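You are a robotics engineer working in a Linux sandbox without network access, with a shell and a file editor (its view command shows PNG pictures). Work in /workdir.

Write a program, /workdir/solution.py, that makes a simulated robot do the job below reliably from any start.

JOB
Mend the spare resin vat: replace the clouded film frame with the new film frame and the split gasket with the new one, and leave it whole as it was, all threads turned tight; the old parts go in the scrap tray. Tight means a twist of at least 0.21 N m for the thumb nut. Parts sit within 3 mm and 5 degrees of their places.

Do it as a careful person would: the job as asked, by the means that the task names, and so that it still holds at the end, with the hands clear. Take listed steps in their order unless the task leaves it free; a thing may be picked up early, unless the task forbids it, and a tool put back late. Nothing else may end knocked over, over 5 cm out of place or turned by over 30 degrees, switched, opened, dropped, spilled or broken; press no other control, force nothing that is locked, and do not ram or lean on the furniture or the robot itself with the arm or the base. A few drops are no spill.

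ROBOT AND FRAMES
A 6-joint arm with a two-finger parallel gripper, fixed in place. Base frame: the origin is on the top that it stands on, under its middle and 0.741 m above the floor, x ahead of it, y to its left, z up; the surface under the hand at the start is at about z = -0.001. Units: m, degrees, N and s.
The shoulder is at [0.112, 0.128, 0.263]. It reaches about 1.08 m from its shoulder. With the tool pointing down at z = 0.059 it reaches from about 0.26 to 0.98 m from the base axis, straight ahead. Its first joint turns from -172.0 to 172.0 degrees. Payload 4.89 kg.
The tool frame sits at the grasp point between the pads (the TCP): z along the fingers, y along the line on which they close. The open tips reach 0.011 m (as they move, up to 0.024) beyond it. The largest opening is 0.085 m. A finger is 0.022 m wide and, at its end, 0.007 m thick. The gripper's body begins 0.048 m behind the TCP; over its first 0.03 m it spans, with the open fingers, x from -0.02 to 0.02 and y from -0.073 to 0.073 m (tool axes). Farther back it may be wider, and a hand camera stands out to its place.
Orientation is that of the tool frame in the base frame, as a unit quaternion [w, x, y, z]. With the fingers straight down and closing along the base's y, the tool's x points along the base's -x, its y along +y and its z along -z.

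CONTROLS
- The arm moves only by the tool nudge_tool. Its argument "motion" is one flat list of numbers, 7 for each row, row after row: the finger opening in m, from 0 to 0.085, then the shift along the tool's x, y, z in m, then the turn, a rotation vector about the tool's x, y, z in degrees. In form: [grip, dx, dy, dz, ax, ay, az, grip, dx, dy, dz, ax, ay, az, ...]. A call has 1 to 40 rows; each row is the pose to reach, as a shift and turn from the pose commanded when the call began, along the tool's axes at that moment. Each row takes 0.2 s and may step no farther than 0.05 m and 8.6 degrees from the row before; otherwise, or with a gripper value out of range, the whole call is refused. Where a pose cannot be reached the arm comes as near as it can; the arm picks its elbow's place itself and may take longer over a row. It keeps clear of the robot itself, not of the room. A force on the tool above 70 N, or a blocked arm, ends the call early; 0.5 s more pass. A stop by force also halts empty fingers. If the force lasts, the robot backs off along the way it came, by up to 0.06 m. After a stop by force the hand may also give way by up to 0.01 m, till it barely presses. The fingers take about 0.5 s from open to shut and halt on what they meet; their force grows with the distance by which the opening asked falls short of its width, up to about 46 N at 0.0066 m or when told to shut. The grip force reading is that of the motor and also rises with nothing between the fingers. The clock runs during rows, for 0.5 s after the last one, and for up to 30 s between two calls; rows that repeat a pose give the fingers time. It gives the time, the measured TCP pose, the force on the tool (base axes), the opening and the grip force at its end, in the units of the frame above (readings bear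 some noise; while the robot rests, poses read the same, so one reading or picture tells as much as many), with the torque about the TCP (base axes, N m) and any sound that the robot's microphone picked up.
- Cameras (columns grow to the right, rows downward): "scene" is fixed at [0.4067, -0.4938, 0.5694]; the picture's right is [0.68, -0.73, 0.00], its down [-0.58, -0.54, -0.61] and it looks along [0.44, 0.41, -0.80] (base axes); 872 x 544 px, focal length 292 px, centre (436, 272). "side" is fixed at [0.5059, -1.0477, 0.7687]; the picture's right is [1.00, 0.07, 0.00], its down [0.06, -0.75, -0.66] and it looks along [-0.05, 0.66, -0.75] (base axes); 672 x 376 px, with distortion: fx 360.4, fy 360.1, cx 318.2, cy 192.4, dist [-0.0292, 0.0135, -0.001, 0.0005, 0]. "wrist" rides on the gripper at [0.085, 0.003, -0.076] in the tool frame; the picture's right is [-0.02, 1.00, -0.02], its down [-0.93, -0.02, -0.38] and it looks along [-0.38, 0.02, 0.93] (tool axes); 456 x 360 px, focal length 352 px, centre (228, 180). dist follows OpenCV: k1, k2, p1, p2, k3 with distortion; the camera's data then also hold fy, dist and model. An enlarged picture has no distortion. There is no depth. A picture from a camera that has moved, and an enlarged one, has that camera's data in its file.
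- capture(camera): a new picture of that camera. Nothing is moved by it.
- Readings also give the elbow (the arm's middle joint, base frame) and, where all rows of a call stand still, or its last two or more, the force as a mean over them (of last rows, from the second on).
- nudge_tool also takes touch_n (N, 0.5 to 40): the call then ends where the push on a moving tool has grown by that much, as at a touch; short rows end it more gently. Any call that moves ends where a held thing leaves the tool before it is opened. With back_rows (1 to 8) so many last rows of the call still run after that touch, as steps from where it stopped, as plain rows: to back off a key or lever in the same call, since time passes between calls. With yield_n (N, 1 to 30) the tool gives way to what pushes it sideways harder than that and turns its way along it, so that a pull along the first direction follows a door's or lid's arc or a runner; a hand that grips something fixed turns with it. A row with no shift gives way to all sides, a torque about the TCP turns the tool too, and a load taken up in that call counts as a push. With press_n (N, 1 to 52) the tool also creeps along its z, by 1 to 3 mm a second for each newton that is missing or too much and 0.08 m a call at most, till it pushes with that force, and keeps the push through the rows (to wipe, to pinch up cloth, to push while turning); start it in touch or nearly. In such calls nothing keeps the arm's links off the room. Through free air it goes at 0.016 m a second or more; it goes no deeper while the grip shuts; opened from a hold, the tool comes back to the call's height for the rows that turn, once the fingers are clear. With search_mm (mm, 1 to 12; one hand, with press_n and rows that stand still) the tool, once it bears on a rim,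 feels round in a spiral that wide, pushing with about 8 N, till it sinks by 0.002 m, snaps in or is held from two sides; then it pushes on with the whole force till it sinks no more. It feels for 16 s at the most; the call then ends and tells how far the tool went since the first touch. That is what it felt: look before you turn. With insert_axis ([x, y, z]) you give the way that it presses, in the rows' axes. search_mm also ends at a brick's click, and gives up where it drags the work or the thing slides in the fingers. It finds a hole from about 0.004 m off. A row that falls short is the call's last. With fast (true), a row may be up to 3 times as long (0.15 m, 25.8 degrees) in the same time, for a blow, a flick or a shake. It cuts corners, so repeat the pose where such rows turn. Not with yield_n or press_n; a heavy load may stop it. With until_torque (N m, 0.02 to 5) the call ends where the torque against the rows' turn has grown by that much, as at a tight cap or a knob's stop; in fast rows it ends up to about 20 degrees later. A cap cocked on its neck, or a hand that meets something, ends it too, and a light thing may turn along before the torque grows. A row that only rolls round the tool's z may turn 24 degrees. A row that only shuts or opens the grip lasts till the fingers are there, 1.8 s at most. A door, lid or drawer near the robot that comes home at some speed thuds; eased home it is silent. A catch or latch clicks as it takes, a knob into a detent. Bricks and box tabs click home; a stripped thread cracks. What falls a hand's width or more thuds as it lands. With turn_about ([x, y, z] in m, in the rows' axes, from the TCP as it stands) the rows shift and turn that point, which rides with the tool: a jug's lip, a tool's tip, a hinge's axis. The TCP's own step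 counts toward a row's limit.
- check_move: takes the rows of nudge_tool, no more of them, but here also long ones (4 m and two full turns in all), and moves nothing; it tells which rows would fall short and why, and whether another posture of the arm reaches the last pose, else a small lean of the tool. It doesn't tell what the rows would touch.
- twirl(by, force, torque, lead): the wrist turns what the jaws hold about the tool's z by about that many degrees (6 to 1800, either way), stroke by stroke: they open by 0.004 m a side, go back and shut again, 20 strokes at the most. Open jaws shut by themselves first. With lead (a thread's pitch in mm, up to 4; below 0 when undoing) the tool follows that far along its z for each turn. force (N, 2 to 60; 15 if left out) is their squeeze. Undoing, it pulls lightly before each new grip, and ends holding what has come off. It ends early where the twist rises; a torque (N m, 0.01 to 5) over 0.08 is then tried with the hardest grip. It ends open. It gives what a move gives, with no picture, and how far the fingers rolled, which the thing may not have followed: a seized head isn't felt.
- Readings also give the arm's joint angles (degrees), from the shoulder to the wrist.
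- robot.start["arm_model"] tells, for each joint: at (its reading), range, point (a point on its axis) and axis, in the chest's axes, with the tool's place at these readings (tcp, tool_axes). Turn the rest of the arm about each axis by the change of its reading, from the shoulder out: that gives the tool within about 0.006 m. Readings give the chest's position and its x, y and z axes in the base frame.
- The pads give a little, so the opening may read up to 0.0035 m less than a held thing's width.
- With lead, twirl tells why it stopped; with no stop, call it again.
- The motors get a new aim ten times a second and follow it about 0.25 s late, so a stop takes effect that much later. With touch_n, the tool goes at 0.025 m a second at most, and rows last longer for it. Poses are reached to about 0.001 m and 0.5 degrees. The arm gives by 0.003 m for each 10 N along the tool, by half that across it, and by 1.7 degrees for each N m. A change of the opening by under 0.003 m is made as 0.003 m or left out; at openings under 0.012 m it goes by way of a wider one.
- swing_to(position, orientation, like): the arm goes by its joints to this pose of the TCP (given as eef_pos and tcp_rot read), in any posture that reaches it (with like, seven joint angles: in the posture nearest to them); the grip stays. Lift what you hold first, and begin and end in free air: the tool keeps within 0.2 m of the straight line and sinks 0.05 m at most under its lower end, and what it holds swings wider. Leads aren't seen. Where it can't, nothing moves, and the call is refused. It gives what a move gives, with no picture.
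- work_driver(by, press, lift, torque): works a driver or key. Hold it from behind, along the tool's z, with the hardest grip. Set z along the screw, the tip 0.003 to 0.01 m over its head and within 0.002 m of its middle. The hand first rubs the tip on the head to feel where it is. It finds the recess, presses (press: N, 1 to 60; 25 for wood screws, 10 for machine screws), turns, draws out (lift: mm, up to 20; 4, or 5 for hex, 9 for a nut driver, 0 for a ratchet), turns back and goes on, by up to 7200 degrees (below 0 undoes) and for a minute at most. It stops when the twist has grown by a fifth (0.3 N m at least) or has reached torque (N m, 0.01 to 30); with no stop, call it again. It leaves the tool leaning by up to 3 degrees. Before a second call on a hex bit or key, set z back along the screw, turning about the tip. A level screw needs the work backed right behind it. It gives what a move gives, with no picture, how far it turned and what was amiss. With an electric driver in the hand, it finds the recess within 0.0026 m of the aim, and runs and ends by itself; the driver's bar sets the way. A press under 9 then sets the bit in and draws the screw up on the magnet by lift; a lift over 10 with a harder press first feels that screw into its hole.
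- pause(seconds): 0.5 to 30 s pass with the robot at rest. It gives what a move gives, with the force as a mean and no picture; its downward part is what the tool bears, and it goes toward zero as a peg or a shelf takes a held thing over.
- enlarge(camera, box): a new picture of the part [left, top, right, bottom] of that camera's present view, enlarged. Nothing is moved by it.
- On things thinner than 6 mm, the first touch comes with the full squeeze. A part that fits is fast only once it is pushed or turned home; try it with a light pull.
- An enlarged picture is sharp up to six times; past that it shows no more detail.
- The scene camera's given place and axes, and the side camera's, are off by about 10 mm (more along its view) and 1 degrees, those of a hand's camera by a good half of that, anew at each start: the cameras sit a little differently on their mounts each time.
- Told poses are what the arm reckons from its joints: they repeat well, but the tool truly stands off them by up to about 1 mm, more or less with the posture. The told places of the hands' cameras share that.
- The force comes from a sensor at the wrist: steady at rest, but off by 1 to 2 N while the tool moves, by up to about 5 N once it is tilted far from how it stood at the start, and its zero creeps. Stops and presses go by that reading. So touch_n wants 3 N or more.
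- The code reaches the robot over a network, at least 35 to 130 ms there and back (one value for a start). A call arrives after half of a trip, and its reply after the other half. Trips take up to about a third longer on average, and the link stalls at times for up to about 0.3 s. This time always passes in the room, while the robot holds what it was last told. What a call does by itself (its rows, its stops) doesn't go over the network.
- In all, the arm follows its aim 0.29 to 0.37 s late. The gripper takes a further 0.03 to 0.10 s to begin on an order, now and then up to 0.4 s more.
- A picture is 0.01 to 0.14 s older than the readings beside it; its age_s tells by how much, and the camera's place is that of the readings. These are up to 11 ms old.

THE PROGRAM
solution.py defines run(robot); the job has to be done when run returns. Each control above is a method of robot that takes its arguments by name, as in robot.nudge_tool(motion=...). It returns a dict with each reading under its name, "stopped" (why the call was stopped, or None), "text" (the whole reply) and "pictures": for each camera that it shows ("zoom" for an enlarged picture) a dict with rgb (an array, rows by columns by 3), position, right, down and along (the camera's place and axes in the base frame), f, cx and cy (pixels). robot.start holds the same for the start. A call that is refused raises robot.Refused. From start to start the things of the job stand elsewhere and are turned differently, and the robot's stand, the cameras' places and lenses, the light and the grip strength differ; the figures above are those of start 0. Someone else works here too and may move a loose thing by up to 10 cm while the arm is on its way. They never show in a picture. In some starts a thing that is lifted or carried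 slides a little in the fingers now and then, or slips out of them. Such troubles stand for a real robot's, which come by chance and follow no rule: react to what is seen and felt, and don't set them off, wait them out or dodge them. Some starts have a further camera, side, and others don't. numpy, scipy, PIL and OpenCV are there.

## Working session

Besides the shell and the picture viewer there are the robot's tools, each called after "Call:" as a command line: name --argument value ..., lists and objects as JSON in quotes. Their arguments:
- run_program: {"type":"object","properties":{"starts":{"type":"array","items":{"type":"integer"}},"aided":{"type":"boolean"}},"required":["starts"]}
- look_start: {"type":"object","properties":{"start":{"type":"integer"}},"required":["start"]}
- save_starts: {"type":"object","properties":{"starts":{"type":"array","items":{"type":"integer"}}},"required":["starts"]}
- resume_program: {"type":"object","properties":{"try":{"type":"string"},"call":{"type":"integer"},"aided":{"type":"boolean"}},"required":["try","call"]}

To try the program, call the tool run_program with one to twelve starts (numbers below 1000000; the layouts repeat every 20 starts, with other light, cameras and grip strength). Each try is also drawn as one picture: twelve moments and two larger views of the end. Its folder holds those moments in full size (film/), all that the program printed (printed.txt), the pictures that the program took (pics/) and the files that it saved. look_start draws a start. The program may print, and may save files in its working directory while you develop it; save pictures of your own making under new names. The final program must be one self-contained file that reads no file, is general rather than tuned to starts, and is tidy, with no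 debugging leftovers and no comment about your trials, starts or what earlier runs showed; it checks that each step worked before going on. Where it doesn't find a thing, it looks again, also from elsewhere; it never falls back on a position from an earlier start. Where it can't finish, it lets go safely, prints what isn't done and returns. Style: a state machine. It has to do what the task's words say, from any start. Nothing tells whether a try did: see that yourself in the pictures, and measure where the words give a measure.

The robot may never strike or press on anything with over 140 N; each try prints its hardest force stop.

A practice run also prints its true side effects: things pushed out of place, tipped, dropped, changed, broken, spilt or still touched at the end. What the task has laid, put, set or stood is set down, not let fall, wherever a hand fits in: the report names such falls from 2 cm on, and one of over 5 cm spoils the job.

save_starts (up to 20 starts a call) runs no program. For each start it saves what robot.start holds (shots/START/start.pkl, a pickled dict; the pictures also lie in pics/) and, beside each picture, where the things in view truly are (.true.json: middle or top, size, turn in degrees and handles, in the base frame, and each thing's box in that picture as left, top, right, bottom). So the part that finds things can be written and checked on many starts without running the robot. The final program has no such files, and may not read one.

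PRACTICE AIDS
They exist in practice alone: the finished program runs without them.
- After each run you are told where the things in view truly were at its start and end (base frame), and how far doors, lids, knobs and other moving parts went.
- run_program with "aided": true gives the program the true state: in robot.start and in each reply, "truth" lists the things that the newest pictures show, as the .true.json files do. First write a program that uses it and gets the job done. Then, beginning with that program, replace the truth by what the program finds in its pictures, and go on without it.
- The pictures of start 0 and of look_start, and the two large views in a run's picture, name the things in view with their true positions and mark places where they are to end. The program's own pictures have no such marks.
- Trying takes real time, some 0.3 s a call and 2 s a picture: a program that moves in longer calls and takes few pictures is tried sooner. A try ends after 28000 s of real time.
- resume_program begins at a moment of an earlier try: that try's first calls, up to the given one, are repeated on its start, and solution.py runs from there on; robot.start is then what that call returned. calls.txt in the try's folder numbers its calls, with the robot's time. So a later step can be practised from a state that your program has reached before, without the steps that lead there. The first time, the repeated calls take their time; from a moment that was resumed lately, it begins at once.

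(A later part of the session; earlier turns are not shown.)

```bash
cd /workdir && cat src/a_geometry.py src/b_arm.py
```

```text
"""Mend the spare resin vat: swap its film frame and gasket and close it up again.

The job is a state machine (class Job). Arm does the moving, and Bench keeps track of where the
things are. Poses are 4 x 4 matrices in the base frame; lengths are in metres, angles in degrees.
"""
import itertools
from contextlib import suppress
from dataclasses import dataclass, replace

import cv2
import numpy as np
from scipy import ndimage
from scipy.spatial import cKDTree
from scipy.spatial.transform import Rotation

UP = np.array([0.0, 0.0, 1.0])
SIDES = np.array([(1, 0), (-1, 0), (0, 1), (0, -1)])


class Setback(Exception):
    """A step did not work, and may be tried again."""


class NoWay(Setback):
    """The arm cannot get at a part; nothing was moved."""


# ---------------------------------------------------------------------------- geometry

def pose(place=(0, 0, 0), turn=(0, 0, 0)):
    """The pose with this origin and this rotation vector."""
    result = np.eye(4)
    result[:3, :3] = Rotation.from_rotvec(turn, degrees=True).as_matrix()
    result[:3, 3] = place
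    return result


def level(place, yaw):
    return pose(place, (0, 0, yaw))


def yawed(angle):
    return pose(turn=(0, 0, angle))


def raised(frame, height):
    return pose(UP * height) @ frame


def apply(frame, points):
    return np.asarray(points) @ frame[:3, :3].T + frame[:3, 3]


def turn_of(frame):
    return Rotation.from_matrix(frame[:3, :3]).as_rotvec(degrees=True)


def yaw_of(frame):
    return np.degrees(np.arctan2(frame[1, 0], frame[0, 0]))


def tilt_of(frame):
    return np.degrees(np.arccos(np.clip(frame[2, 2], -1, 1)))


def wrap(angle, period=360):
    return (angle + period / 2) % period - period / 2


def unit(vector):
    return vector / np.linalg.norm(vector, axis=-1, keepdims=True)


def apart(one, other):
    """The level distance between two poses."""
    return np.linalg.norm(one[:2, 3] - other[:2, 3])


def lattice(*axes):
    """All points with these x, y and z values."""
    return np.array(list(itertools.product(*axes)), float)


def cheapest(options):
    """The options, tuples that begin with a cost, in order; the impossible ones are left out."""
    return sorted((option for option in options if np.isfinite(option[0])), key=lambda o: o[0])


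inverse = np.linalg.inv
HAND_DOWN = pose(turn=(180, 0, 0))


# ---------------------------------------------------------------------------- arm

SHOULDER = np.array([0.06, 0.0, 0.263])
UPPER_ARM, FOREARM, WRIST_OFFSET, WRIST_LINK, HAND_LENGTH = 0.425, 0.392, 0.134, 0.1, 0.242
ROLL_LIMIT = 168
WIDE_OPEN = 0.085
FINGERTIP = 0.0245
HAND_BALLS = np.array([  # x, y, z in the tool frame, and radius
    (0, 0.03, -0.035, 0.022), (0, -0.03, -0.035, 0.022), (0, 0.04, -0.07, 0.03),
    (0, -0.04, -0.07, 0.03), (0, 0, -0.11, 0.045), (0, 0, -0.17, 0.045),
    (0.095, 0, -0.095, 0.035), (-0.055, 0, -0.13, 0.03), (0, 0, 0.005, 0.012)])
STAND = cKDTree(lattice(np.linspace(-0.155, 0.155, 32), np.linspace(-0.215, 0.135, 36), np.linspace(0.06, 0.1, 5)))


class Posture:
    """How the arm stands, elbow up, when the tool is at a pose."""

    def __init__(self, tool):
        self.tool = tool
        along = tool[:3, 2]
        self.wrist = tool[:3, 3] - HAND_LENGTH * along
        x, y, _ = self.wrist - SHOULDER
        swing = np.arctan2(y, x) - np.arcsin(min(1, WRIST_OFFSET / np.hypot(x, y)))
        self.left = np.array([-np.sin(swing), np.cos(swing), 0])
        back = unit(np.cross(self.left, along))
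        self.knuckle = self.wrist + WRIST_LINK * back
        self.forearm_end = self.knuckle - WRIST_OFFSET * self.left
        self.stretch = np.linalg.norm(self.forearm_end - SHOULDER)
        self.ahead = np.cross(self.left, UP) @ (self.forearm_end - SHOULDER)
        self.swing = np.degrees(swing)
        self.roll = np.degrees(np.arctan2(np.cross(back, tool[:3, 0]) @ along, back @ tool[:3, 0]))

    @property
    def possible(self):
        return 0.125 < self.stretch < 0.808 and self.ahead > 0.09 and abs(self.roll) < ROLL_LIMIT + 3

    def clearance(self, obstacles):
        """The least gap between hand, wrist or forearm and a tree of obstacle points."""
        line = unit(self.forearm_end - SHOULDER)
        out = (UPPER_ARM ** 2 - FOREARM ** 2 + self.stretch ** 2) / (2 * self.stretch)
        rise = np.sqrt(max(0, UPPER_ARM ** 2 - out ** 2))
        elbow = SHOULDER + out * line + rise * np.cross(line, self.left)
        links = np.vstack([np.linspace(elbow, self.forearm_end, 9),
                           np.linspace(self.forearm_end, self.knuckle, 4), self.wrist])
        centres = np.vstack([apply(self.tool, HAND_BALLS[:, :3]), links])
        radii = np.append(HAND_BALLS[:, 3], np.full(len(links), 0.06))
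        return np.min(obstacles.query(centres)[0] - radii)


def hanging(place, roll):
    """The tool pointing down at a place, with the wrist at this roll."""
    tool = pose(place) @ HAND_DOWN
    return tool @ yawed(roll - Posture(tool).roll)


def outward(frame):
    """The level direction from the robot's axis to a pose."""
    return unit((frame[:3, 3] - SHOULDER) * (1, 1, 0))


def within_reach(tool):
    """The pose, shifted towards or away from the robot's axis till the arm gets there."""
    for _ in range(30):
        posture = Posture(tool)
        if posture.stretch < 0.8 and posture.ahead > 0.13:
            break
        tool = pose(outward(tool) * (-0.01 if posture.stretch > 0.5 else 0.01)) @ tool
    return tool


def line(start, goal, step=0.04, turn_step=8):
    """Poses on the straight way from start to goal."""
    shift, turn = goal[:3, 3] - start[:3, 3], turn_of(inverse(start) @ goal)
    count = int(max(np.linalg.norm(shift) / step, np.linalg.norm(turn) / turn_step)) + 1
    return [pose(shift * t) @ start @ pose(turn=turn * t) for t in np.arange(1, count + 1) / count]


def arc(start, goal, step=0.04, turn_step=7.5):
    """Poses on a way round the robot's axis on which the wrist's roll stays in its range."""
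    first, last = Posture(start), Posture(goal)
    change = goal @ inverse(start)
    rough = (last.swing - last.roll) - (first.swing - first.roll)
    twist = np.degrees(np.arctan2(change[1, 0] - change[0, 1], change[0, 0] + change[1, 1]))
    twist = rough + wrap(twist - rough)
    lean = turn_of(yawed(-twist) @ change)
    ends = [frame[:3, 3] - SHOULDER for frame in (start, goal)]
    a, b = [np.array([np.hypot(x, y), np.arctan2(y, x), z]) for x, y, z in ends]
    length = np.linalg.norm((b - a) * (1, max(a[0], b[0]), 1))
    count = int(max(length / step, np.hypot(twist, np.linalg.norm(lean)) / turn_step)) + 1
    way = []
    for t in np.arange(1, count + 1) / count:
        radius, bearing, z = a + t * (b - a)
        frame = yawed(t * twist) @ pose(turn=t * lean) @ start
        frame[:3, 3] = SHOULDER + (radius * np.cos(bearing), radius * np.sin(bearing), z)
        way.append(frame)
    return way


class Arm:
    """Moves the tool through poses of the base frame and keeps the latest reading."""

    def __init__(self, robot):
        self.robot = robot
        self.reading = robot.start
        self.aim = self.pose
        self.opening = min(WIDE_OPEN, robot.start["width"])
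        self.obstacles = STAND

    @property
    def pose(self):
        w, x, y, z = self.reading["tcp_rot"]
        return pose(self.reading["eef_pos"], Rotation.from_quat([x, y, z, w]).as_rotvec(degrees=True))

    @property
    def width(self):
        return self.reading["width"]

    @property
    def roll(self):
        return self.reading["joint angles"][-1]

    @property
    def twist(self):
        """The torque against a clockwise turn of the tool."""
        return -self.pose[:3, 2] @ self.reading["wrist_torque"]

    def gap(self, tool, load=None, obstacles=None):
        """The least gap between the obstacles and the arm or a load, given as points of the tool."""
        obstacles = obstacles or self.obstacles
        gap = Posture(tool).clearance(obstacles)
        return gap if load is None else min(gap, obstacles.query(apply(tool, load))[0].min())

    def strain(self, tool, load=None):
        """How unwelcome a pose is: zero when at ease, infinite when impossible."""
        posture = Posture(tool)
        if not posture.possible or self.gap(tool, load, STAND) < 0.007:
            return np.inf
        return (100 * max(0, 0.035 - self.gap(tool, load)) + max(0, abs(posture.roll) - 150) / 20
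                + 60 * max(0, posture.stretch - 0.785, 0.15 - posture.ahead))

    def rows(self, poses):
        rows, before = [], np.zeros(3)
        for frame in poses:
            step = inverse(self.aim) @ frame
            turn = turn_of(step)
            if np.linalg.norm(turn - before) > 180:
                turn += 360 * unit(-turn if np.linalg.norm(turn) > 60 else before)
            rows += [self.opening, *step[:3, 3], *turn]
            before = turn
        return [float(value) for value in rows]

    def route(self, goal, load=None, further=()):
        """The lowest way to a goal that is clear and within reach, as are any further poses; or None."""
        wanted = min(0.03, self.gap(self.aim, load), self.gap(goal, load)) - 0.005
        options = []
        for height in (0, 0.2, 0.3, 0.4):
            first, last = [within_reach(raised(end, height - end[2, 3])) if end[2, 3] < height else end
                           for end in (self.aim, goal)]
            corners = [self.aim, first, *map(within_reach, arc(first, last)[:-1]), last, goal]
            way = [tool for a, b in zip(corners, corners[1:]) if a is not b for tool in line(a, b, 0.046)]
            if min(self.gap(tool, load, STAND) for tool in way) > min(0.007, wanted):
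                options.append((max(0, wanted - min(self.gap(tool, load) for tool in way)), way))
        for _, way in cheapest(options):
            reply = self.robot.check_move(motion=self.rows(way[::-3][::-1] + list(further)))
            if not reply.get("would fall short"):
                return way
        return None

    def follow(self, poses, **options):
        """Go through the poses. Returns whether a touch or twist that was asked for came first."""
        for first in range(0, len(poses), 22):
            part = poses[first:first + 22]
            self.reading = self.robot.nudge_tool(motion=self.rows(part), **options)
            stopped = self.reading["stopped"]
            if "out of reach" in self.reading["text"]:
                self.aim = self.pose
                raise Setback("the arm fell short")
            if stopped or "press_n" in options:
                self.aim = self.pose
                if stopped and (not options or "left the tool" in stopped):
                    raise Setback(stopped)
                return True
            miss = inverse(part[-1]) @ self.pose
            trust = 0.3 if np.linalg.norm(self.reading["contact_force"]) < 2 else 0
            self.aim = part[-1] @ pose(trust * miss[:3, 3], trust * turn_of(miss))
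        return False

    def go(self, goal, step=0.04, **options):
        return self.follow(line(self.aim, goal, step), **options)

    def feel(self, goal, force, near=0.0):
        """Go gently towards a goal till the way is barred. Returns whether it was.

        A touch farther than near from the goal counts only if the tool then gets no further.
        """
        stops = []
        while self.go(goal, 0.004, touch_n=force):
            stops.append(np.linalg.norm((goal - self.pose)[:3, 3]))
            if stops[-1] < near or len(stops) > 1 and stops[-1] > stops[-2] - 0.001:
                return True
        return False

    def travel(self, goal, load=None):
        way = self.route(goal, load)
        if not way:
            raise Setback("the arm cannot get there")
        self.follow(way)

    def roll_to(self, roll, lead=0.0, step=23.5, **options):
        """Roll the wrist, advancing by the lead with each full turn."""
        turn = roll - self.roll
        turns = np.linspace(0, turn, int(abs(turn) / step) + 2)[1:]
        return self.follow([self.aim @ level(UP * lead * t / 360, t) for t in turns], **options)

    def grip(self, opening):
        self.opening = opening
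        self.follow([self.aim])
        return self.width

    def force(self):
        """The mean force on the tool at rest."""
        self.reading = self.robot.pause(seconds=0.5)
        return np.array(self.reading.get("mean force", self.reading["contact_force"]))
```

```bash
cd /workdir && cat src/e_job.py
```

```text
# ---------------------------------------------------------------------------- hand

THREAD_PITCH = 0.001
TIGHT = 0.35


class Hand:
    """Takes, carries, sets down and turns the parts."""

    def __init__(self, arm, bench):
        self.arm, self.bench = arm, bench
        self.held = self.grip = None
        self.tare = 0.0

    def grips(self, part, holds=None):
        """The ways to hold a part, as (cost, pose of the tool in the part's frame)."""
        x, y, z = part.hold
        yaws, leans = ((0, 90, 180, 270), [0]) if part.shape.round else ((0, 180), (0, 12, -12, 24, 32))
        options = []
        for hold, yaw, lean in itertools.product(holds or {(x, y, z), (-x, -y, z)}, yaws, leans):
            tip = self.bench.scale * np.array(hold) + UP * 0.011 * np.sin(np.radians(abs(lean)))
            options.append((abs(lean) / 10, level(tip, yaw) @ HAND_DOWN @ pose(turn=(0, lean, 0)) @ pose(-UP * FINGERTIP)))
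        return options

    def load(self, part, grip):
        return apply(inverse(grip), self.bench.scale * part.shape.points[::2])

    def aloft(self, place):
        """A part's pose, raised till it passes over the vat."""
        return raised(place, max(0.01, self.bench.table + 0.08 * self.bench.scale - place[2, 3]))

    def way_down(self, part, goal):
        """The poses by which a part nears a place: from above, or sideways under the robot's stand."""
        hover, outline = self.aloft(goal), self.bench.scale * part.shape.points
        asides = (pose(0.01 * step * outward(goal)) for step in itertools.count())
        aside = next(shift for shift in asides if STAND.query(apply(shift @ hover, outline))[0].min() > 0.022)
        if not aside[:3, 3].any():
            return [hover]
        low = raised(goal, (STAND.mins[2] + self.bench.table + TRAY.height) / 2 - goal[2, 3])
        return [aside @ hover, aside @ low, low]

    def plan(self, part, goals, grips=None, near=None):
        """The grip and the goal, out of (cost, pose) options, that suit the arm best.

        With near, the fingers should end close to that place.
        """
        def strain(way, grip):
            rooms = [self.bench.room([other], apply(way[-1] @ grip, [fingers])).min() for other in others]
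            crowding = sum(set(np.clip(0.025 - np.array(rooms), 0, 0.025)))
            return 200 * crowding + max(self.arm.strain(place @ grip, self.load(part, grip)) for place in way)

        def feasible(way, grip):
            return self.arm.route(way[0] @ grip, further=[place @ grip for place in way[1:]])
        others = [other for other in self.bench.parts if other is not part]
        fingers = lattice([0], np.array([1, -1]) * (part.thickness / 2 + 0.008), [FINGERTIP])
        way_up = [self.aloft(part.place), part.place]
        grips = cheapest((cost + strain(way_up, grip), grip) for cost, grip in grips or self.grips(part))
        ways = [(cost, self.way_down(part, goal) + [goal]) for cost, goal in goals]
        options = [(cost + extra + strain(way, grip) + (0 if near is None else 40 * apart(way[-1] @ grip, near)),
                    grip, way) for cost, grip in grips for extra, way in ways]
        for _, grip, way in cheapest(options)[:12]:
            if (self.held or feasible(way_up, grip)) and feasible(way, grip):
                return grip, way[-1]
        raise NoWay(f"there is no way to move the {part.name}")

    def take(self, part, grip, slack=0.003):
        """Close the fingers on a part."""
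        arm, tool = self.arm, part.place @ grip
        arm.opening = self.bench.scale * part.thickness + 0.01
        arm.travel(self.aloft(part.place) @ grip)
        arm.go(part.place @ pose(UP * min(0.03, arm.aim[2, 3] - tool[2, 3])) @ grip)
        self.tare = arm.force()[2]
        if arm.feel(tool, 6) and arm.pose[2, 3] > tool[2, 3] + slack:
            raise Setback(f"the fingers met something on their way to the {part.name}")
        if abs(arm.grip(0) - self.bench.scale * part.thickness) > 0.003:
            raise Setback(f"the fingers did not get the {part.name}")

    def lift(self, part, grip):
        """Draw a gripped part up, clear of everything; one that is cocked on the studs is set straight."""
        arm, bench = self.arm, self.bench
        place = arm.aim @ inverse(grip)
        if part in bench.stack and not part.shape.round and tilt_of(inverse(bench.carrier.place) @ place) > 3:
            place[:3, :3] = bench.same_way(bench.carrier.place, place)[:3, :3]
            arm.follow(line(arm.aim, place @ grip, turn_step=2))
        rise = self.aloft(place)[2, 3] - place[2, 3]
        if arm.feel(place @ pose(UP * rise) @ grip, 10 if part is bench.body else 7):
            arm.feel(place @ grip, 10)
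            self.held = None
            raise Setback(f"the {part.name} is held fast")
        self.held, self.grip = part, grip
        for group in (bench.stack, bench.spares):
            if part in group:
                group.remove(part)

    def carry(self, goal):
        hover, *way = self.way_down(self.held, goal)
        self.arm.travel(hover @ self.grip, self.load(self.held, self.grip))
        for place in way:
            if self.arm.feel(place @ self.grip, 5):
                raise Setback(f"something is in the way of the {self.held.name}")
        if not self.holding():
            raise Setback(f"the {self.held.name} slipped out")

    def holding(self):
        return self.held is not None and self.arm.width > 0.5 * self.held.thickness

    def lower(self, goal):
        """Lower the held part till it bears on something. Returns how far above the goal that is."""
        tool = goal @ self.grip
        if not self.arm.feel(raised(tool, -0.012), 7 if self.held is self.bench.body else 4, 0.0135):
            raise Setback(f"there is nothing under the {self.held.name}")
        return self.arm.pose[2, 3] - tool[2, 3]

    def set_down(self, goal):
        self.carry(goal)
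        if self.lower(goal) > (0.024 if self.held in self.bench.worn else 0.014):
            raise Setback(f"something is in the way of the {self.held.name}")
        self.held.place = goal
        self.let_go()

    def feel_round(self):
        """Let the held part, which bears on a rim, search for its way in."""
        down = [float(value) for value in -self.arm.aim[2, :3]]
        self.arm.follow([self.arm.aim] * 3, press_n=4, search_mm=5, insert_axis=down)

    def insert(self, goal, slack):
        """Lower the held part into its seat, feeling for the way in if it stops short."""
        self.carry(goal)
        for attempt in range(3):
            if attempt:
                self.feel_round()
            if self.lower(goal) < slack:
                self.held.place = goal
                return
        raise Setback(f"the {self.held.name} does not go into its seat")

    def let_go(self):
        """Open the fingers a little and draw them up."""
        arm, self.held = self.arm, None
        arm.grip(min(WIDE_OPEN, max(arm.opening, arm.width + 0.011)))
        height = self.bench.table + 0.085 * self.bench.scale + FINGERTIP
        arm.go(raised(arm.aim, max(0, height - arm.aim[2, 3])), 0.025)

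    def ease(self, part):
        """Wiggle a plate that lies under one of the vat's feet towards the foot's nearest way out."""
        bench, arm = self.bench, self.arm
        bars = part.shape.solids[0]
        feet = apply(inverse(part.place) @ bench.carrier.place, bench.scale * FEET)[:, :2] / bench.scale
        foot = max(feet, key=bars.depth)
        tabs = [(side * part.hold[0], side * TAB_Y, 0.005) for side in (1, -1)]
        tabs = [tab for tab in tabs
                if bench.room_from([bench.carrier], apply(part.place, bench.scale * np.array(tab))) > 0.01]
        if bars.depth(foot) < -0.005 or not tabs:
            return
        way_out = min(SIDES, key=lambda side: bars.depth(foot - 0.004 * side))
        grip, _ = self.plan(part, [(0, part.place)], self.grips(part, tabs))
        self.take(part, grip)
        part.place = arm.aim @ inverse(grip)
        for _ in range(5):
            part.place = part.place @ pose((*(0.004 * way_out), 0))
            arm.follow([part.place @ grip @ yawed(turn) for turn in 4 * (4, 8, 4, 0, -4, -8, -4, 0)])
        self.let_go()

    def drag(self, goal):
        """Tip the vat up on one foot by its body, and slide it to the goal."""
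        bench, arm, part = self.bench, self.arm, self.bench.body
        start, seat = bench.flat(bench.carrier.place), pose(bench.scale * np.array(part.seat))
        feet = bench.scale * FEET
        if bench.spares:
            tracks = np.array([apply(at, feet) for at in [start] + line(start, goal, 0.01)])
            feet = feet[np.argsort(-bench.room_from(bench.spares, tracks).min(axis=0))]
        foot = feet[0]
        depth = 0.008 if foot[0] * foot[1] < 0 else part.hold[2]
        hold = (-0.045 * np.sign(foot[0]), -part.hold[1] * np.sign(foot[1]), depth)
        axis = unit(np.cross(hold - foot, UP))
        tip = pose(foot, axis * (16 if bench.trapped() else 3)) @ pose(-foot)
        grips = [(cost + max(arm.strain(at @ tip @ seat @ grip) for at in (start, goal)), grip)
                 for cost, grip in self.grips(part, [hold])]
        grip, _ = self.plan(part, [(0, goal @ seat)], grips)
        self.take(part, grip, 0.007)
        for at in (start, goal):
            arm.follow(line(arm.aim, at @ tip @ seat @ grip, 0.007, 2))
        for tool in line(arm.aim, goal @ seat @ grip, 0.004, 2):
            if arm.reading["contact_force"][2] < 3:
                arm.follow([tool])
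        bench.set_vat(goal)
        self.let_go()

    def swing(self):
        """The ends of the widest roll of the wrist that keeps the hand off the obstacles."""
        rolls = np.linspace(-ROLL_LIMIT, ROLL_LIMIT, 29)
        gaps = np.array([self.arm.gap(self.arm.aim @ yawed(roll - self.arm.roll)) for roll in rolls])
        runs, _ = ndimage.label(gaps >= min(0.012, np.median(gaps) - 0.001))
        return rolls[runs == 1 + np.argmax(np.bincount(runs)[1:])][[0, -1]]

    def regrip(self, nut, roll):
        """Open, roll the wrist and take the nut again."""
        arm, width = self.arm, self.bench.scale * nut.thickness
        arm.grip(width + 0.011)
        arm.roll_to(roll)
        arm.opening = 0
        arm.go(pose((nut.place[:3, 3] - arm.aim[:3, 3]) * (1, 1, 0)) @ arm.aim)
        if abs(arm.width - width) > 0.003:
            raise Setback("the fingers lost the thumb nut")

    def on_thread(self):
        """Tell by a light pull whether the gripped nut is on its thread; a loose one ends clear of its stud."""
        arm, start = self.arm, self.arm.aim
        for rise in (0.0025, 0.004, 0.006, 0.009):
            arm.go(raised(start, rise))
            if self.tare - arm.force()[2] > 3:
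                arm.go(start)
                return True
        return False

    def unscrew(self, nut):
        low, high = self.swing()
        for _ in range(int(12 * 360 / (high - low))):
            if not self.on_thread():
                return
            self.regrip(nut, high)
            self.arm.roll_to(low, THREAD_PITCH)
        raise Setback("the thumb nut does not come off")

    def start_thread(self, nut, goal):
        """Set the held nut on its stud and turn it under a light push till it takes the thread."""
        self.carry(goal)
        arm, (low, high) = self.arm, self.swing()
        for slack in (0.003, 0.003, 0):
            arm.roll_to(max(low, min(arm.roll, high - 120)))
            if self.lower(goal) > slack:
                self.feel_round()
            arm.roll_to(min(high, arm.roll + 120), step=12, press_n=3)
            if self.on_thread():
                nut.place, self.held = arm.pose @ inverse(self.grip), None
                self.bench.stack.append(nut)
                return
        raise Setback("the thumb nut does not take the thread")

    def screw_down(self, nut):
        low, high = self.swing()
        for _ in range(int(12 * 360 / (high - low))):
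            self.regrip(nut, low)
            if self.arm.roll_to(high, THREAD_PITCH, until_torque=0.15) and self.tighten(nut, low, high):
                return
        raise Setback("the thumb nut does not get tight")

    def tighten(self, nut, low, high):
        """Turn a seated nut in small steps. Returns whether the twist got as high as wanted."""
        self.regrip(nut, low)
        firm = 0
        for roll in np.arange(low + 8, high, 8):
            self.arm.roll_to(roll, THREAD_PITCH, 5)
            firm += self.arm.twist > TIGHT
            if firm == 3:
                return True
        return False


# ---------------------------------------------------------------------------- job

class Job:
    """The state machine. A state that meets a setback tidies up, and is entered again."""

    ATTEMPTS = 5

    def __init__(self, robot):
        self.robot = robot
        self.arm = Arm(robot)
        self.bench = bench = Bench(robot, self.arm)
        self.hand = Hand(self.arm, bench)
        self.home = None
        self.states = [
            ("look the bench over", self.survey),
            ("take the cover off", self.take_off, bench.cover),
            ("stand the vat free", self.free_vat),
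            ("take the first nut off", self.take_off, bench.nuts[0]),
            ("take the second nut off", self.take_off, bench.nuts[1]),
            ("take the body off", self.take_off, bench.body),
            ("scrap the split gasket", self.scrap, bench.old_gasket),
            ("scrap the clouded frame", self.scrap, bench.old_frame),
            ("fit the new frame", self.put_on, bench.new_frame),
            ("fit the new gasket", self.put_on, bench.new_gasket),
            ("fit the body", self.put_on, bench.body),
            ("tighten the first nut", self.screw_on, bench.nuts[0]),
            ("tighten the second nut", self.screw_on, bench.nuts[1]),
            ("put the vat back", self.return_vat),
            ("fit the cover", self.put_on, bench.cover)]
        self.state = self.failures = 0

    def run(self):
        while self.state < len(self.states):
            _, action, *arguments = self.states[self.state]
            try:
                if self.failures:
                    self.recover()
                action(*arguments)
                self.state, self.failures = self.state + 1, 0
            except (Setback, self.robot.Refused) as trouble:
                self.failures += 1
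                if self.failures == self.ATTEMPTS:
                    self.give_up(trouble)
                    return
        print("The vat is mended.")

    def recover(self):
        """Get the hand empty and clear; a part that is still held is laid elsewhere on the table."""
        hand, part = self.hand, self.hand.held
        if part:
            part.place = self.bench.flat(self.arm.pose @ inverse(hand.grip))
        if hand.holding():
            places = [option for option in self.parking(part) if apart(option[1], part.place) > 0.03]
            hand.lift(part, hand.grip)
            hand.set_down(hand.plan(part, places, [(0, hand.grip)])[1])
        else:
            hand.let_go()
            if part:
                self.bench.find(part)

    def give_up(self, trouble):
        with suppress(Setback, self.robot.Refused):
            self.recover()
        with suppress(Setback, self.robot.Refused):
            if self.hand.holding():
                self.hand.lower(self.bench.flat(self.arm.aim @ inverse(self.hand.grip)))
                self.hand.let_go()
        print(f"Stopped: {trouble}. Not done: {', '.join(s[0] for s in self.states[self.state:])}.")

    # -- where things can go

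    def workable(self, carrier):
        """Whether the arm can turn both nuts of a vat that stands there."""
        return all(min(self.arm.strain(self.hand.aloft(self.bench.seat(nut, carrier)) @ grip)
                       for _, grip in self.hand.grips(nut)) < 1 for nut in self.bench.nuts)

    def work_place(self):
        """Where the vat has to go to be worked on, or None if it can stay."""
        bench = self.bench
        if not bench.trapped() and self.workable(bench.carrier.place):
            return None
        loose = [part for part in bench.parts if part not in bench.stack]
        places = bench.free_places(bench.carrier, loose, 0.018, (0, 3, 7, 15, 30, 45, 60))
        return next((place for _, place in places if self.workable(place)), None)

    def neighbours(self, part):
        """What a parked part has to keep off: the other parts, the vat's way and a place for its body."""
        bench = self.bench
        others = [other for other in bench.parts if other is not part]
        for place in (self.work_place(), self.home if part is bench.cover else None):
            if place is not None:
                others += [replace(bench.carrier, place=at) for at in line(bench.flat(bench.carrier.place), place)]
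        if part is not bench.body and bench.body in bench.stack and bench.spares:
            others += [replace(bench.body, place=place) for _, place in self.parking(bench.body)[:1]]
        return others

    def parked(self, part):
        outline = apply(part.place, self.bench.scale * part.shape.points[None])
        return self.bench.room(self.neighbours(part), outline).min() > 0.002

    def parking(self, part):
        """Where a part that comes off the vat can go, as (cost, pose)."""
        bench, others = self.bench, self.neighbours(part)
        if part in bench.worn:
            slots = [bench.tray @ yawed(side) @ level((0, 0.0615 * bench.scale, 0.003), turn)
                     for side in (0, 90, 180, 270) for turn in (0, 180)]
            return [(400 * max(0, 0.11 - min(apart(slot, other.place) for other in others))
                     + 300 * max(0, 0.02 - bench.tray_margin(part, slot))
                     + 200 * max(0, 0.1 - STAND.query(opposite[:3, 3])[0]), slot)
                    for slot, opposite in zip(slots, slots[4:] + slots[:4])]
        if part.shape.round:
            return [(cost, place @ yawed(turn)) for cost, place in bench.free_places(part, others, 0.03, [0])
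                    for turn in range(0, 360, 45)]
        return bench.free_places(part, others, 0.032, (0, 20, 40, 65, 90))

    # -- the states

    def survey(self):
        self.arm.opening = WIDE_OPEN
        self.arm.go(within_reach(raised(self.arm.aim, max(0, 0.42 - self.arm.aim[2, 3]))))
        self.bench.survey()

    def take_off(self, part):
        bench, hand = self.bench, self.hand
        if self.parked(part):
            return
        for _, place in self.parking(part)[:1]:
            bench.check_room(place)
        if part in bench.stack:
            bench.find_vat()
        if part not in bench.stack or part in bench.nuts:
            bench.find(part)
        if part in bench.nuts:
            grip, _ = hand.plan(part, [(0, part.place)])
            hand.take(part, grip)
            hand.unscrew(part)
            part.place = self.arm.aim @ inverse(grip)
            hand.lift(part, grip)
            _, goal = hand.plan(part, self.parking(part), [(0, grip)])
        else:
            grip, goal = hand.plan(part, self.parking(part))
            hand.take(part, grip)
            hand.lift(part, grip)
        hand.set_down(goal)

    def free_vat(self):
        bench, spares = self.bench, self.bench.trapped()
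        if not spares and self.workable(bench.carrier.place):
            return
        bench.find_vat(spares)
        if self.home is None:
            self.home = bench.flat(bench.carrier.place)
        if self.failures or bench.vat_cocked():
            for part in bench.trapped():
                with suppress(NoWay):
                    self.hand.ease(part)
            bench.find_vat(spares)
        goal = self.work_place()
        if goal is not None:
            self.hand.drag(goal)
            bench.find_vat(spares)
        if bench.trapped():
            raise Setback(f"the {bench.trapped()[0].name} is stuck under the vat")
        if not self.workable(bench.carrier.place):
            raise Setback("the vat is out of reach")

    def scrap(self, part):
        bench, hand = self.bench, self.hand
        if bench.in_tray(part):
            return
        if part in bench.stack:
            bench.find_vat()
        else:
            bench.find(part)
        grip, goal = hand.plan(part, self.parking(part), near=bench.tray)
        hand.take(part, grip)
        hand.lift(part, grip)
        hand.set_down(goal)
        if not bench.in_tray(part):
            raise Setback(f"the {part.name} is not in the tray")

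    def fetch(self, part):
        """Pick a loose part up. Returns the pose in which it is to go on the vat."""
        bench, hand = self.bench, self.hand
        if bench.overlaps_vat(part):
            self.take_off(part)
        bench.find_vat()
        bench.find(part)
        turns = range(0, 360, 90 if part.shape.round else 180)
        grip, goal = hand.plan(part, [(20 * (turn > 0 and part in (bench.body, bench.cover)), bench.seat(part) @ yawed(turn))
                                      for turn in turns])
        hand.take(part, grip)
        hand.lift(part, grip)
        return goal

    def put_on(self, part):
        bench = self.bench
        self.hand.insert(self.fetch(part), 0.002 if part is bench.cover else 0.012)
        self.hand.let_go()
        bench.find(part)
        if bench.off_seat(part) > (0.004 if part is bench.cover else 0.008):
            raise Setback(f"the {part.name} is not in its seat")
        bench.stack.append(part)

    def screw_on(self, nut):
        bench, hand = self.bench, self.hand
        if nut in bench.stack:
            bench.find_vat()
            bench.find(nut)
            hand.take(nut, hand.plan(nut, [(0, nut.place)])[0])
        else:
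            hand.start_thread(nut, raised(self.fetch(nut), 0.007 * bench.scale))
        hand.screw_down(nut)
        hand.let_go()

    def return_vat(self):
        bench = self.bench

        def at_home(place):
            return apart(place, self.home) < 0.035 and abs(wrap(yaw_of(place) - yaw_of(self.home))) < 20
        if self.home is not None and not at_home(bench.carrier.place):
            bench.find_vat()
            self.hand.drag(self.home)
            bench.find_vat()


def run(robot):
    Job(robot).run()
```

```bash
cd /workdir && cat src/d_bench.py
```

```text
# ---------------------------------------------------------------------------- bench

@dataclass(eq=False)
class Part:
    """A part of the vat. The fingertips go to its hold and close along its y axis."""
    name: str
    shape: Shape
    seat: tuple
    hold: tuple
    thickness: float
    place: np.ndarray = None


OPEN_FINGER = lattice((-0.03, 0.022), (0.033, 0.09), (-0.03, 0.018))
MAP_CELL = 0.005


class Bench:
    """What is known about the table and the things on it, and the looking that tells it."""

    def __init__(self, robot, arm):
        self.robot, self.arm = robot, arm
        self.mount = inverse(arm.pose) @ View(robot.start["pictures"]["wrist"]).frame
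        self.mount_error = np.eye(4)
        self.fixed_cameras = [name for name in ("scene", "side") if name in robot.start["pictures"]]
        self.scale, self.table = 1.02, 0.0
        self.carrier = Part("carrier", CARRIER, (0, 0, 0), (-0.045, 0.0495, 0.002), 0.022)
        self.old_frame = Part("clouded frame", OLD_FRAME, (0, 0, 0.01), (0, TAB_Y, 0.006), 0.005)
        self.new_frame = Part("new frame", NEW_FRAME, (0, 0, 0.01), (0, TAB_Y, 0.006), 0.005)
        tab = (GASKET_TAB_X, TAB_Y, 0.006)
        self.old_gasket = Part("split gasket", OLD_GASKET, (0, 0, 0.013), tab, 0.005)
        self.new_gasket = Part("new gasket", NEW_GASKET, (0, 0, 0.013), tab, 0.005)
        self.body = Part("vat body", BODY, (0, 0, 0.016), (0, WALL_Y, 0.018), 0.0085)
        self.cover = Part("dust cover", COVER, (0, 0, 0.043), (0, 0, 0.0125), 0.014)
        self.nuts = [Part("thumb nut", NUT, (x, 0, 0.049), (0, 0, 0.005), 0.025) for x in (STUD_X, -STUD_X)]
        self.worn, self.spares = [self.old_frame, self.old_gasket], [self.new_frame, self.new_gasket]
        self.stack = [self.carrier, self.old_frame, self.old_gasket, self.body, *self.nuts, self.cover]
        self.parts = self.stack + self.spares
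        self.leaflet = np.zeros((0, 3))
        self.tray = self.tray_size = self.map = self.open_table = None

    def seat(self, part, carrier=None):
        """Where a part belongs on the carrier."""
        return (self.carrier.place if carrier is None else carrier) @ pose(self.scale * np.array(part.seat))

    def set_vat(self, carrier):
        for part in self.stack:
            part.place = self.seat(part, carrier)

    def settle_vat(self):
        """A vat with nothing under it stands flat on the table."""
        if not self.trapped():
            self.set_vat(self.flat(self.carrier.place))

    def flat(self, place):
        return level((*place[:2, 3], self.table), yaw_of(place))

    # -- taking pictures

    def picture(self):
        view = View(self.robot.capture(camera="wrist")["pictures"]["wrist"])
        view.frame = view.frame @ self.mount_error
        for side in (1, -1):
            view.hide(apply(self.arm.pose, OPEN_FINGER * (1, side, 1)))
        view.hide(self.leaflet)
        return view

    def aimed(self, tool, target, distance, aside=0.0):
        """The tool, shifted so that its camera has the target in view at this distance."""
        ahead = apply(tool @ self.mount, distance * np.array([aside, -0.1, 1]))
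        return pose(target[:3, 3] - ahead) @ tool

    def look_at(self, target, distance, earlier=()):
        """A picture of a place, taken from elsewhere than the earlier ones."""
        options = []
        for lean, yaw in itertools.product((0, 15, -12, 28), (90, 270, 0, 180)):
            tool = yawed(yaw_of(target) + yaw) @ HAND_DOWN @ pose(turn=(0, lean, 0))
            wanted = self.aimed(tool, target, distance)
            tool = within_reach(wanted)
            cost = (self.arm.strain(tool) + abs(lean) / 15 + 0.5 * (yaw % 180 == 0)
                    + 10 * apart(tool, wanted) / distance + abs(Posture(tool).roll - self.arm.roll) / 300
                    + 3 * sum(apart(tool @ self.mount, view.frame) < 0.12 for view in earlier))
            options.append((cost, tool))
        for _, tool in cheapest(options):
            way = self.arm.route(tool)
            if way:
                self.arm.opening = WIDE_OPEN
                self.arm.follow(way)
                return self.picture()
        raise Setback("there is no place to look from")

    def circle(self, target, stations):
        """Pictures of a place from those stations (roll, lean, distance, aside) that are free."""
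        views = []
        for roll, lean, distance, aside in stations:
            tool = target
            for _ in range(3):
                tool = hanging(tool[:3, 3], roll) @ pose(turn=(0, lean, 0))
                tool = within_reach(self.aimed(tool, target, distance, aside))
            way = self.arm.gap(tool) > 0.025 and Posture(tool).possible and self.arm.route(tool)
            if way:
                self.arm.follow(way)
                views.append(self.picture())
        return views

    def from_afar(self, shape, height):
        """Rough places of a shape in the fixed cameras, the likeliest first."""
        found = []
        for name in self.fixed_cameras:
            view = View(self.robot.capture(camera=name)["pictures"][name])
            found += spot(shape, self.scale, [view], np.array([0.1, 0, self.table + height]), 1.0)
        return [place for _, place in cheapest((-score, place) for score, place in found if score > 0.45)]

    # -- the first look round

    def sight_vat(self):
        """The rough place of the vat's cover, confirmed by the wrist camera."""
        ahead = np.degrees(np.arctan2(self.arm.pose[1, 3], self.arm.pose[0, 3]))
        sweep = [yawed(ahead + turn) @ pose((reach, 0, 0.04))
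                 for turn in (0, 40, -40, 80, -80) for reach in (0.4, 0.75)]
        for guess in self.from_afar(COVER, 0.04)[:3] + sweep:
            try:
                found = spot(COVER, self.scale, [self.look_at(guess, 0.5)], guess[:3, 3], 0.3)
            except Setback:
                continue
            if found and found[0][0] > 0.65:
                return found[0][1]
        raise Setback("the vat is not to be seen")

    def calibrate(self, views):
        """Fit the cover, the parts' size and the wrist camera's true seat to the views."""
        place, scale, error, support = fit(COVER, self.scale, self.cover.place, views,
                                           ("height", "tilt", "scale", "mount"), COARSE)
        if support < 0.7:
            raise Setback("the views of the vat do not agree")
        for view in views:
            view.frame = view.frame @ error
        self.scale, self.mount_error = scale[0], self.mount_error @ error
        self.set_vat(place @ pose(-self.scale * np.array(self.cover.seat)))

    def survey(self):
        cover = self.sight_vat()
        reach = np.clip(apart(cover, pose(SHOULDER)), 0.45, 0.7)
        above = SHOULDER * (1, 1, 0) + reach * outward(cover) + 0.45 * UP
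        rolls = np.arange(-165, 166, 30)[::1 if self.arm.roll < 0 else -1]
        views = []
        for roll in rolls:
            self.arm.travel(hanging(above, roll))
            views.append(self.picture())
        found = spot(COVER, self.scale, views, cover[:3, 3], 0.15)
        if not found:
            raise Setback("the vat is gone")
        self.cover.place = cover = found[0][1]
        views += self.circle(cover, [(roll, lean, 0.46, aside) for roll, lean in ((rolls[-1], 0), (0, 12))
                                     for aside in (0.38, -0.38)])
        self.calibrate(views)
        self.table = self.carrier.place[2, 3]
        marks = triangulate(views)
        marks = marks[(np.abs(marks[:, 2] - self.table - 0.16) < 0.13)
                      & (np.linalg.norm((marks - cover[:3, 3])[:, :2], axis=1) > 0.15)]
        self.leaflet = leaning_card(marks, self.table, cover[:3, 3])
        self.arm.obstacles = cKDTree(np.vstack([STAND.data, self.leaflet]))
        for view in views:
            view.hide(self.leaflet)
        views += self.circle(cover, [(90, 28, 0.23, 0), (75, 0, 0.23, 0), (-90, 28, 0.23, 0), (-105, 0, 0.23, 0)])
        self.calibrate(views)
        for view in views:
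            self.hide(view, self.stack)
        for part in self.spares:
            part.place = fit(part.shape, self.scale, self.sight(part.shape, views), views, ("height",))[0]
        heights = [part.place[2, 3] for part in (self.carrier, *self.spares)]
        self.table = min(np.median(heights), min(heights) + 0.0005)
        for part in self.spares:
            part.place = self.same_way(self.flat(part.place), self.carrier.place)
        self.settle_vat()
        self.tray = self.sight(TRAY, views)
        self.map_table(views, np.append(above[:2], self.table))

    def sight(self, shape, views):
        """The rough place of a thing that lies on the table."""
        found = spot(shape, self.scale, views, self.flat(self.carrier.place)[:3, 3], 0.6)
        places = [place for score, place in found if score > 0.25] or self.from_afar(shape, 0)
        if not places:
            raise Setback(f"the {shape.colour} thing is not to be seen")
        return places[0]

    def map_table(self, views, centre):
        """Map how far each spot is from the table's edge and from whatever is not a part."""
        self.map = grid(centre, 0.6, MAP_CELL)
        paleness, seen = [overhead(views, self.map, colour)[0] for colour in ("pale", "any")]
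        slope = np.stack(np.gradient(paleness)[::-1], axis=2) * ndimage.minimum_filter(seen, 5)[..., None]
        edges = []
        for yaw in range(360):
            outward = yawed(yaw)[:2, 0]
            out = (self.map - self.carrier.place[:3, 3])[..., :2] @ outward
            steps, cuts = np.histogram(out, np.arange(0.04, 0.5, 0.01), weights=slope @ outward)
            edges.append((steps.min(), out < cuts[steps.argmin()] - 0.005))
        free = (paleness > 0.62) | (self.room_from(self.parts, self.map) < 0.025)
        free = ndimage.binary_closing(free, iterations=3) & cheapest(edges)[0][1]
        self.open_table = MAP_CELL * ndimage.distance_transform_edt(free)

    # -- keeping track

    def hide(self, view, parts):
        for part in parts:
            for solid in part.shape.solids:
                view.hide(apply(part.place, self.scale * Shape("", [solid]).points))

    @staticmethod
    def same_way(place, like):
        """The pose of a part that looks alike both ways round, turned as nearly as it can be like another."""
        return place @ yawed(180 * (abs(wrap(yaw_of(place) - yaw_of(like))) > 90))

    def match(self, part, views, radius, heights, free=()):
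        """The best place of a part in the views near where it was, or None."""
        twins = [other for other in self.parts if other is not part and (
            other.shape is part.shape or other not in self.stack and part.shape.colour == "grey")]
        guesses = [(-score, guess) for z in heights
                   for score, guess in spot(part.shape, self.scale, views, np.append(part.place[:2, 3], z), radius)
                   if score > 0.3 and all(apart(guess, twin.place) > 0.02 for twin in twins)]
        starts = [part.place]
        for _, guess in cheapest(guesses)[:4]:
            guess = self.same_way(guess, part.place)
            if not free:
                guess = pose(guess[:3, 3] - part.place[:3, 3]) @ part.place @ yawed(
                    0 if part.shape.round else yaw_of(guess) - yaw_of(part.place))
            shifts = (0, 0.007, -0.007) if part is self.body else [0]
            starts += [guess @ pose(shift) for shift in lattice(shifts, shifts, [0])]
        place, _, _, support = max((fit(part.shape, self.scale, start, views, free) for start in starts),
                                   key=lambda result: result[3])
        return place if guesses and support > 0.45 else None

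    def views_of(self, part, *distances):
        views = []
        for distance in distances:
            views.append(self.look_at(raised(part.place, part.shape.face), distance, views))
            if part in self.spares:
                self.hide(views[-1], self.stack)
            if part is self.body:
                self.hide(views[-1], self.nuts)
        return views

    def find(self, part):
        """Bring a part's place up to date. Where it isn't as expected, look farther and from elsewhere."""
        expected, near = part.place, 0.22 if part.shape.round else 0.28
        views = self.views_of(part, near, near)
        aslant = tilt_of(expected) > 0.5 or part in self.stack and self.trapped()
        place = self.search(part, views, 0.03) if aslant else self.match(part, views, 0.03, [expected[2, 3]])
        if place is not None and apart(place, expected) < 0.004:
            part.place = place
            return
        for distances, radius in (((0.42, 0.42), 0.16), ((0.55, 0.55, 0.55), 0.45)):
            place = self.search(part, self.views_of(part, *distances), radius)
            if place is not None:
                part.place = place
                place = self.search(part, self.views_of(part, near, near), 0.03)
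            part.place = expected if place is None else place
            if place is not None:
                return
        raise Setback(f"the {part.name} is not to be seen")

    def search(self, part, views, radius):
        """Like match, for a part that may lie aslant or on top of something."""
        place = self.match(part, views, radius, self.table + np.array([0, 0.016, 0.033, 0.05]), ("height", "tilt"))
        for z in (self.table, self.table + self.scale * part.seat[2]):
            if place is not None and abs(place[2, 3] - z) < 0.0025 and tilt_of(place) < 2 + 6 * part.shape.round:
                return level((*place[:2, 3], z), yaw_of(place))
        return place

    def find_vat(self, spares=()):
        """Find the vat by its topmost big part, and then the spares that may have moved with it."""
        top = [part for part in self.stack if part not in self.nuts][-1]
        self.find(top)
        rigid = top is self.carrier or any(nut in self.stack for nut in self.nuts)
        if self.off_seat(top) > 0.0025 and (rigid or abs((top.place - self.seat(top))[2, 3]) < 0.003):
            self.set_vat(top.place @ pose(-self.scale * np.array(top.seat)))
            self.settle_vat()
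        for part in spares:
            self.find(part)

    def off_seat(self, part):
        """How far the worse end of a part is from where it belongs."""
        seat = self.seat(part)
        ends = lattice([0] if part.shape.round else (STUD_X, -STUD_X), [0], [0])
        return np.linalg.norm(apply(self.same_way(part.place, seat), ends) - apply(seat, ends), axis=1).max()

    def find_tray(self):
        views = [self.look_at(self.tray @ yawed(90), 0.48)]
        for _ in range(3):
            views.append(self.look_at(self.tray @ yawed(90), 0.48, views))
            for _, guess in spot(TRAY, 1.0, views, self.tray[:3, 3], 0.25)[:1]:
                self.tray, self.tray_size, _, support = fit(TRAY, 1.0, guess, views, ("sides",), COARSE)
                if support > 0.55:
                    return
        raise Setback("the scrap tray is not to be seen")

    # -- room on the table

    def room_from(self, parts, points):
        """How far points lie outside the footprints of the parts."""
        return -self.scale * np.max([
            part.shape.depth(apply(inverse(self.flat(part.place)), points)[..., :2] / self.scale, False)
            for part in parts], axis=0)

    def room(self, parts, points):
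        """How much bare table there is round a grid of points, given the parts that lie there."""
        cells = (points - self.map[0, 0]) / MAP_CELL
        return np.minimum(sample(self.open_table, cells), self.room_from(parts, points))

    def overlaps_vat(self, part):
        return self.room_from([self.carrier], apply(part.place, self.scale * part.shape.points)).min() < 0.001

    def tray_margin(self, part, place):
        """How far inside the tray's rim a part lies at this place."""
        outline = apply(inverse(self.tray) @ place, self.scale * part.shape.points)
        return TRAY.depth((outline / self.tray_size)[:, :2]).min()

    def in_tray(self, part):
        self.find_tray()
        return self.tray_margin(part, part.place) > 0.003

    def vat_cocked(self):
        """Whether one of the vat's feet is higher than a plate under it would put it."""
        return apply(self.carrier.place, self.scale * FEET)[:, 2].max() > self.table + 1.5 * PLATE_THICKNESS

    def trapped(self):
        """The spare parts that reach under the vat."""
        return [part for part in self.spares if self.overlaps_vat(part)]

    def check_room(self, place):
        """Look at a spot that should be bare, and take whatever has come there off the map."""
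        view = self.look_at(place, 0.42)
        self.hide(view, self.parts)
        strays = ndimage.binary_opening(overhead([view], self.map, "gaudy")[0] > 0.5, np.ones((3, 3)))
        self.open_table = MAP_CELL * ndimage.distance_transform_edt((self.open_table > 0) & ~strays)

    def free_places(self, part, others, margin, turns):
        """Places on the table for a part, as (cost, pose): near, little turned and roomy is best."""
        room = self.room(others, self.map)
        distance = np.linalg.norm(self.map - self.flat(self.carrier.place)[:3, 3], axis=2)
        reach = np.linalg.norm((self.map - SHOULDER)[..., :2], axis=2)
        patch = grid(np.zeros(3), self.scale * np.linalg.norm(part.shape.half), MAP_CELL)
        options = []
        for turn in {*turns, *(-turn for turn in turns)}:
            yaw = yaw_of(part.place) + turn
            footprint = part.shape.depth(apply(yawed(-yaw), patch)[..., :2] / self.scale, False) > 0
            gap = cv2.erode(room, np.uint8(footprint))
            cost = (10 * distance + abs(turn) / 60 + np.interp(gap, (0, 0.008, margin), (8, 100 * margin - 0.8, 0))
                    + np.interp(reach, (0.2, 0.38, 0.84, 0.92, 1.1), (11, 0, 0, 5, 40)))
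            cost[gap < 0.002] = np.inf
            best = np.isfinite(cost) & (cost == ndimage.minimum_filter(cost, 7))
            options += [(cost[at], level(self.map[at], yaw)) for at in zip(*np.nonzero(best))]
        return cheapest(options)[:20]
```

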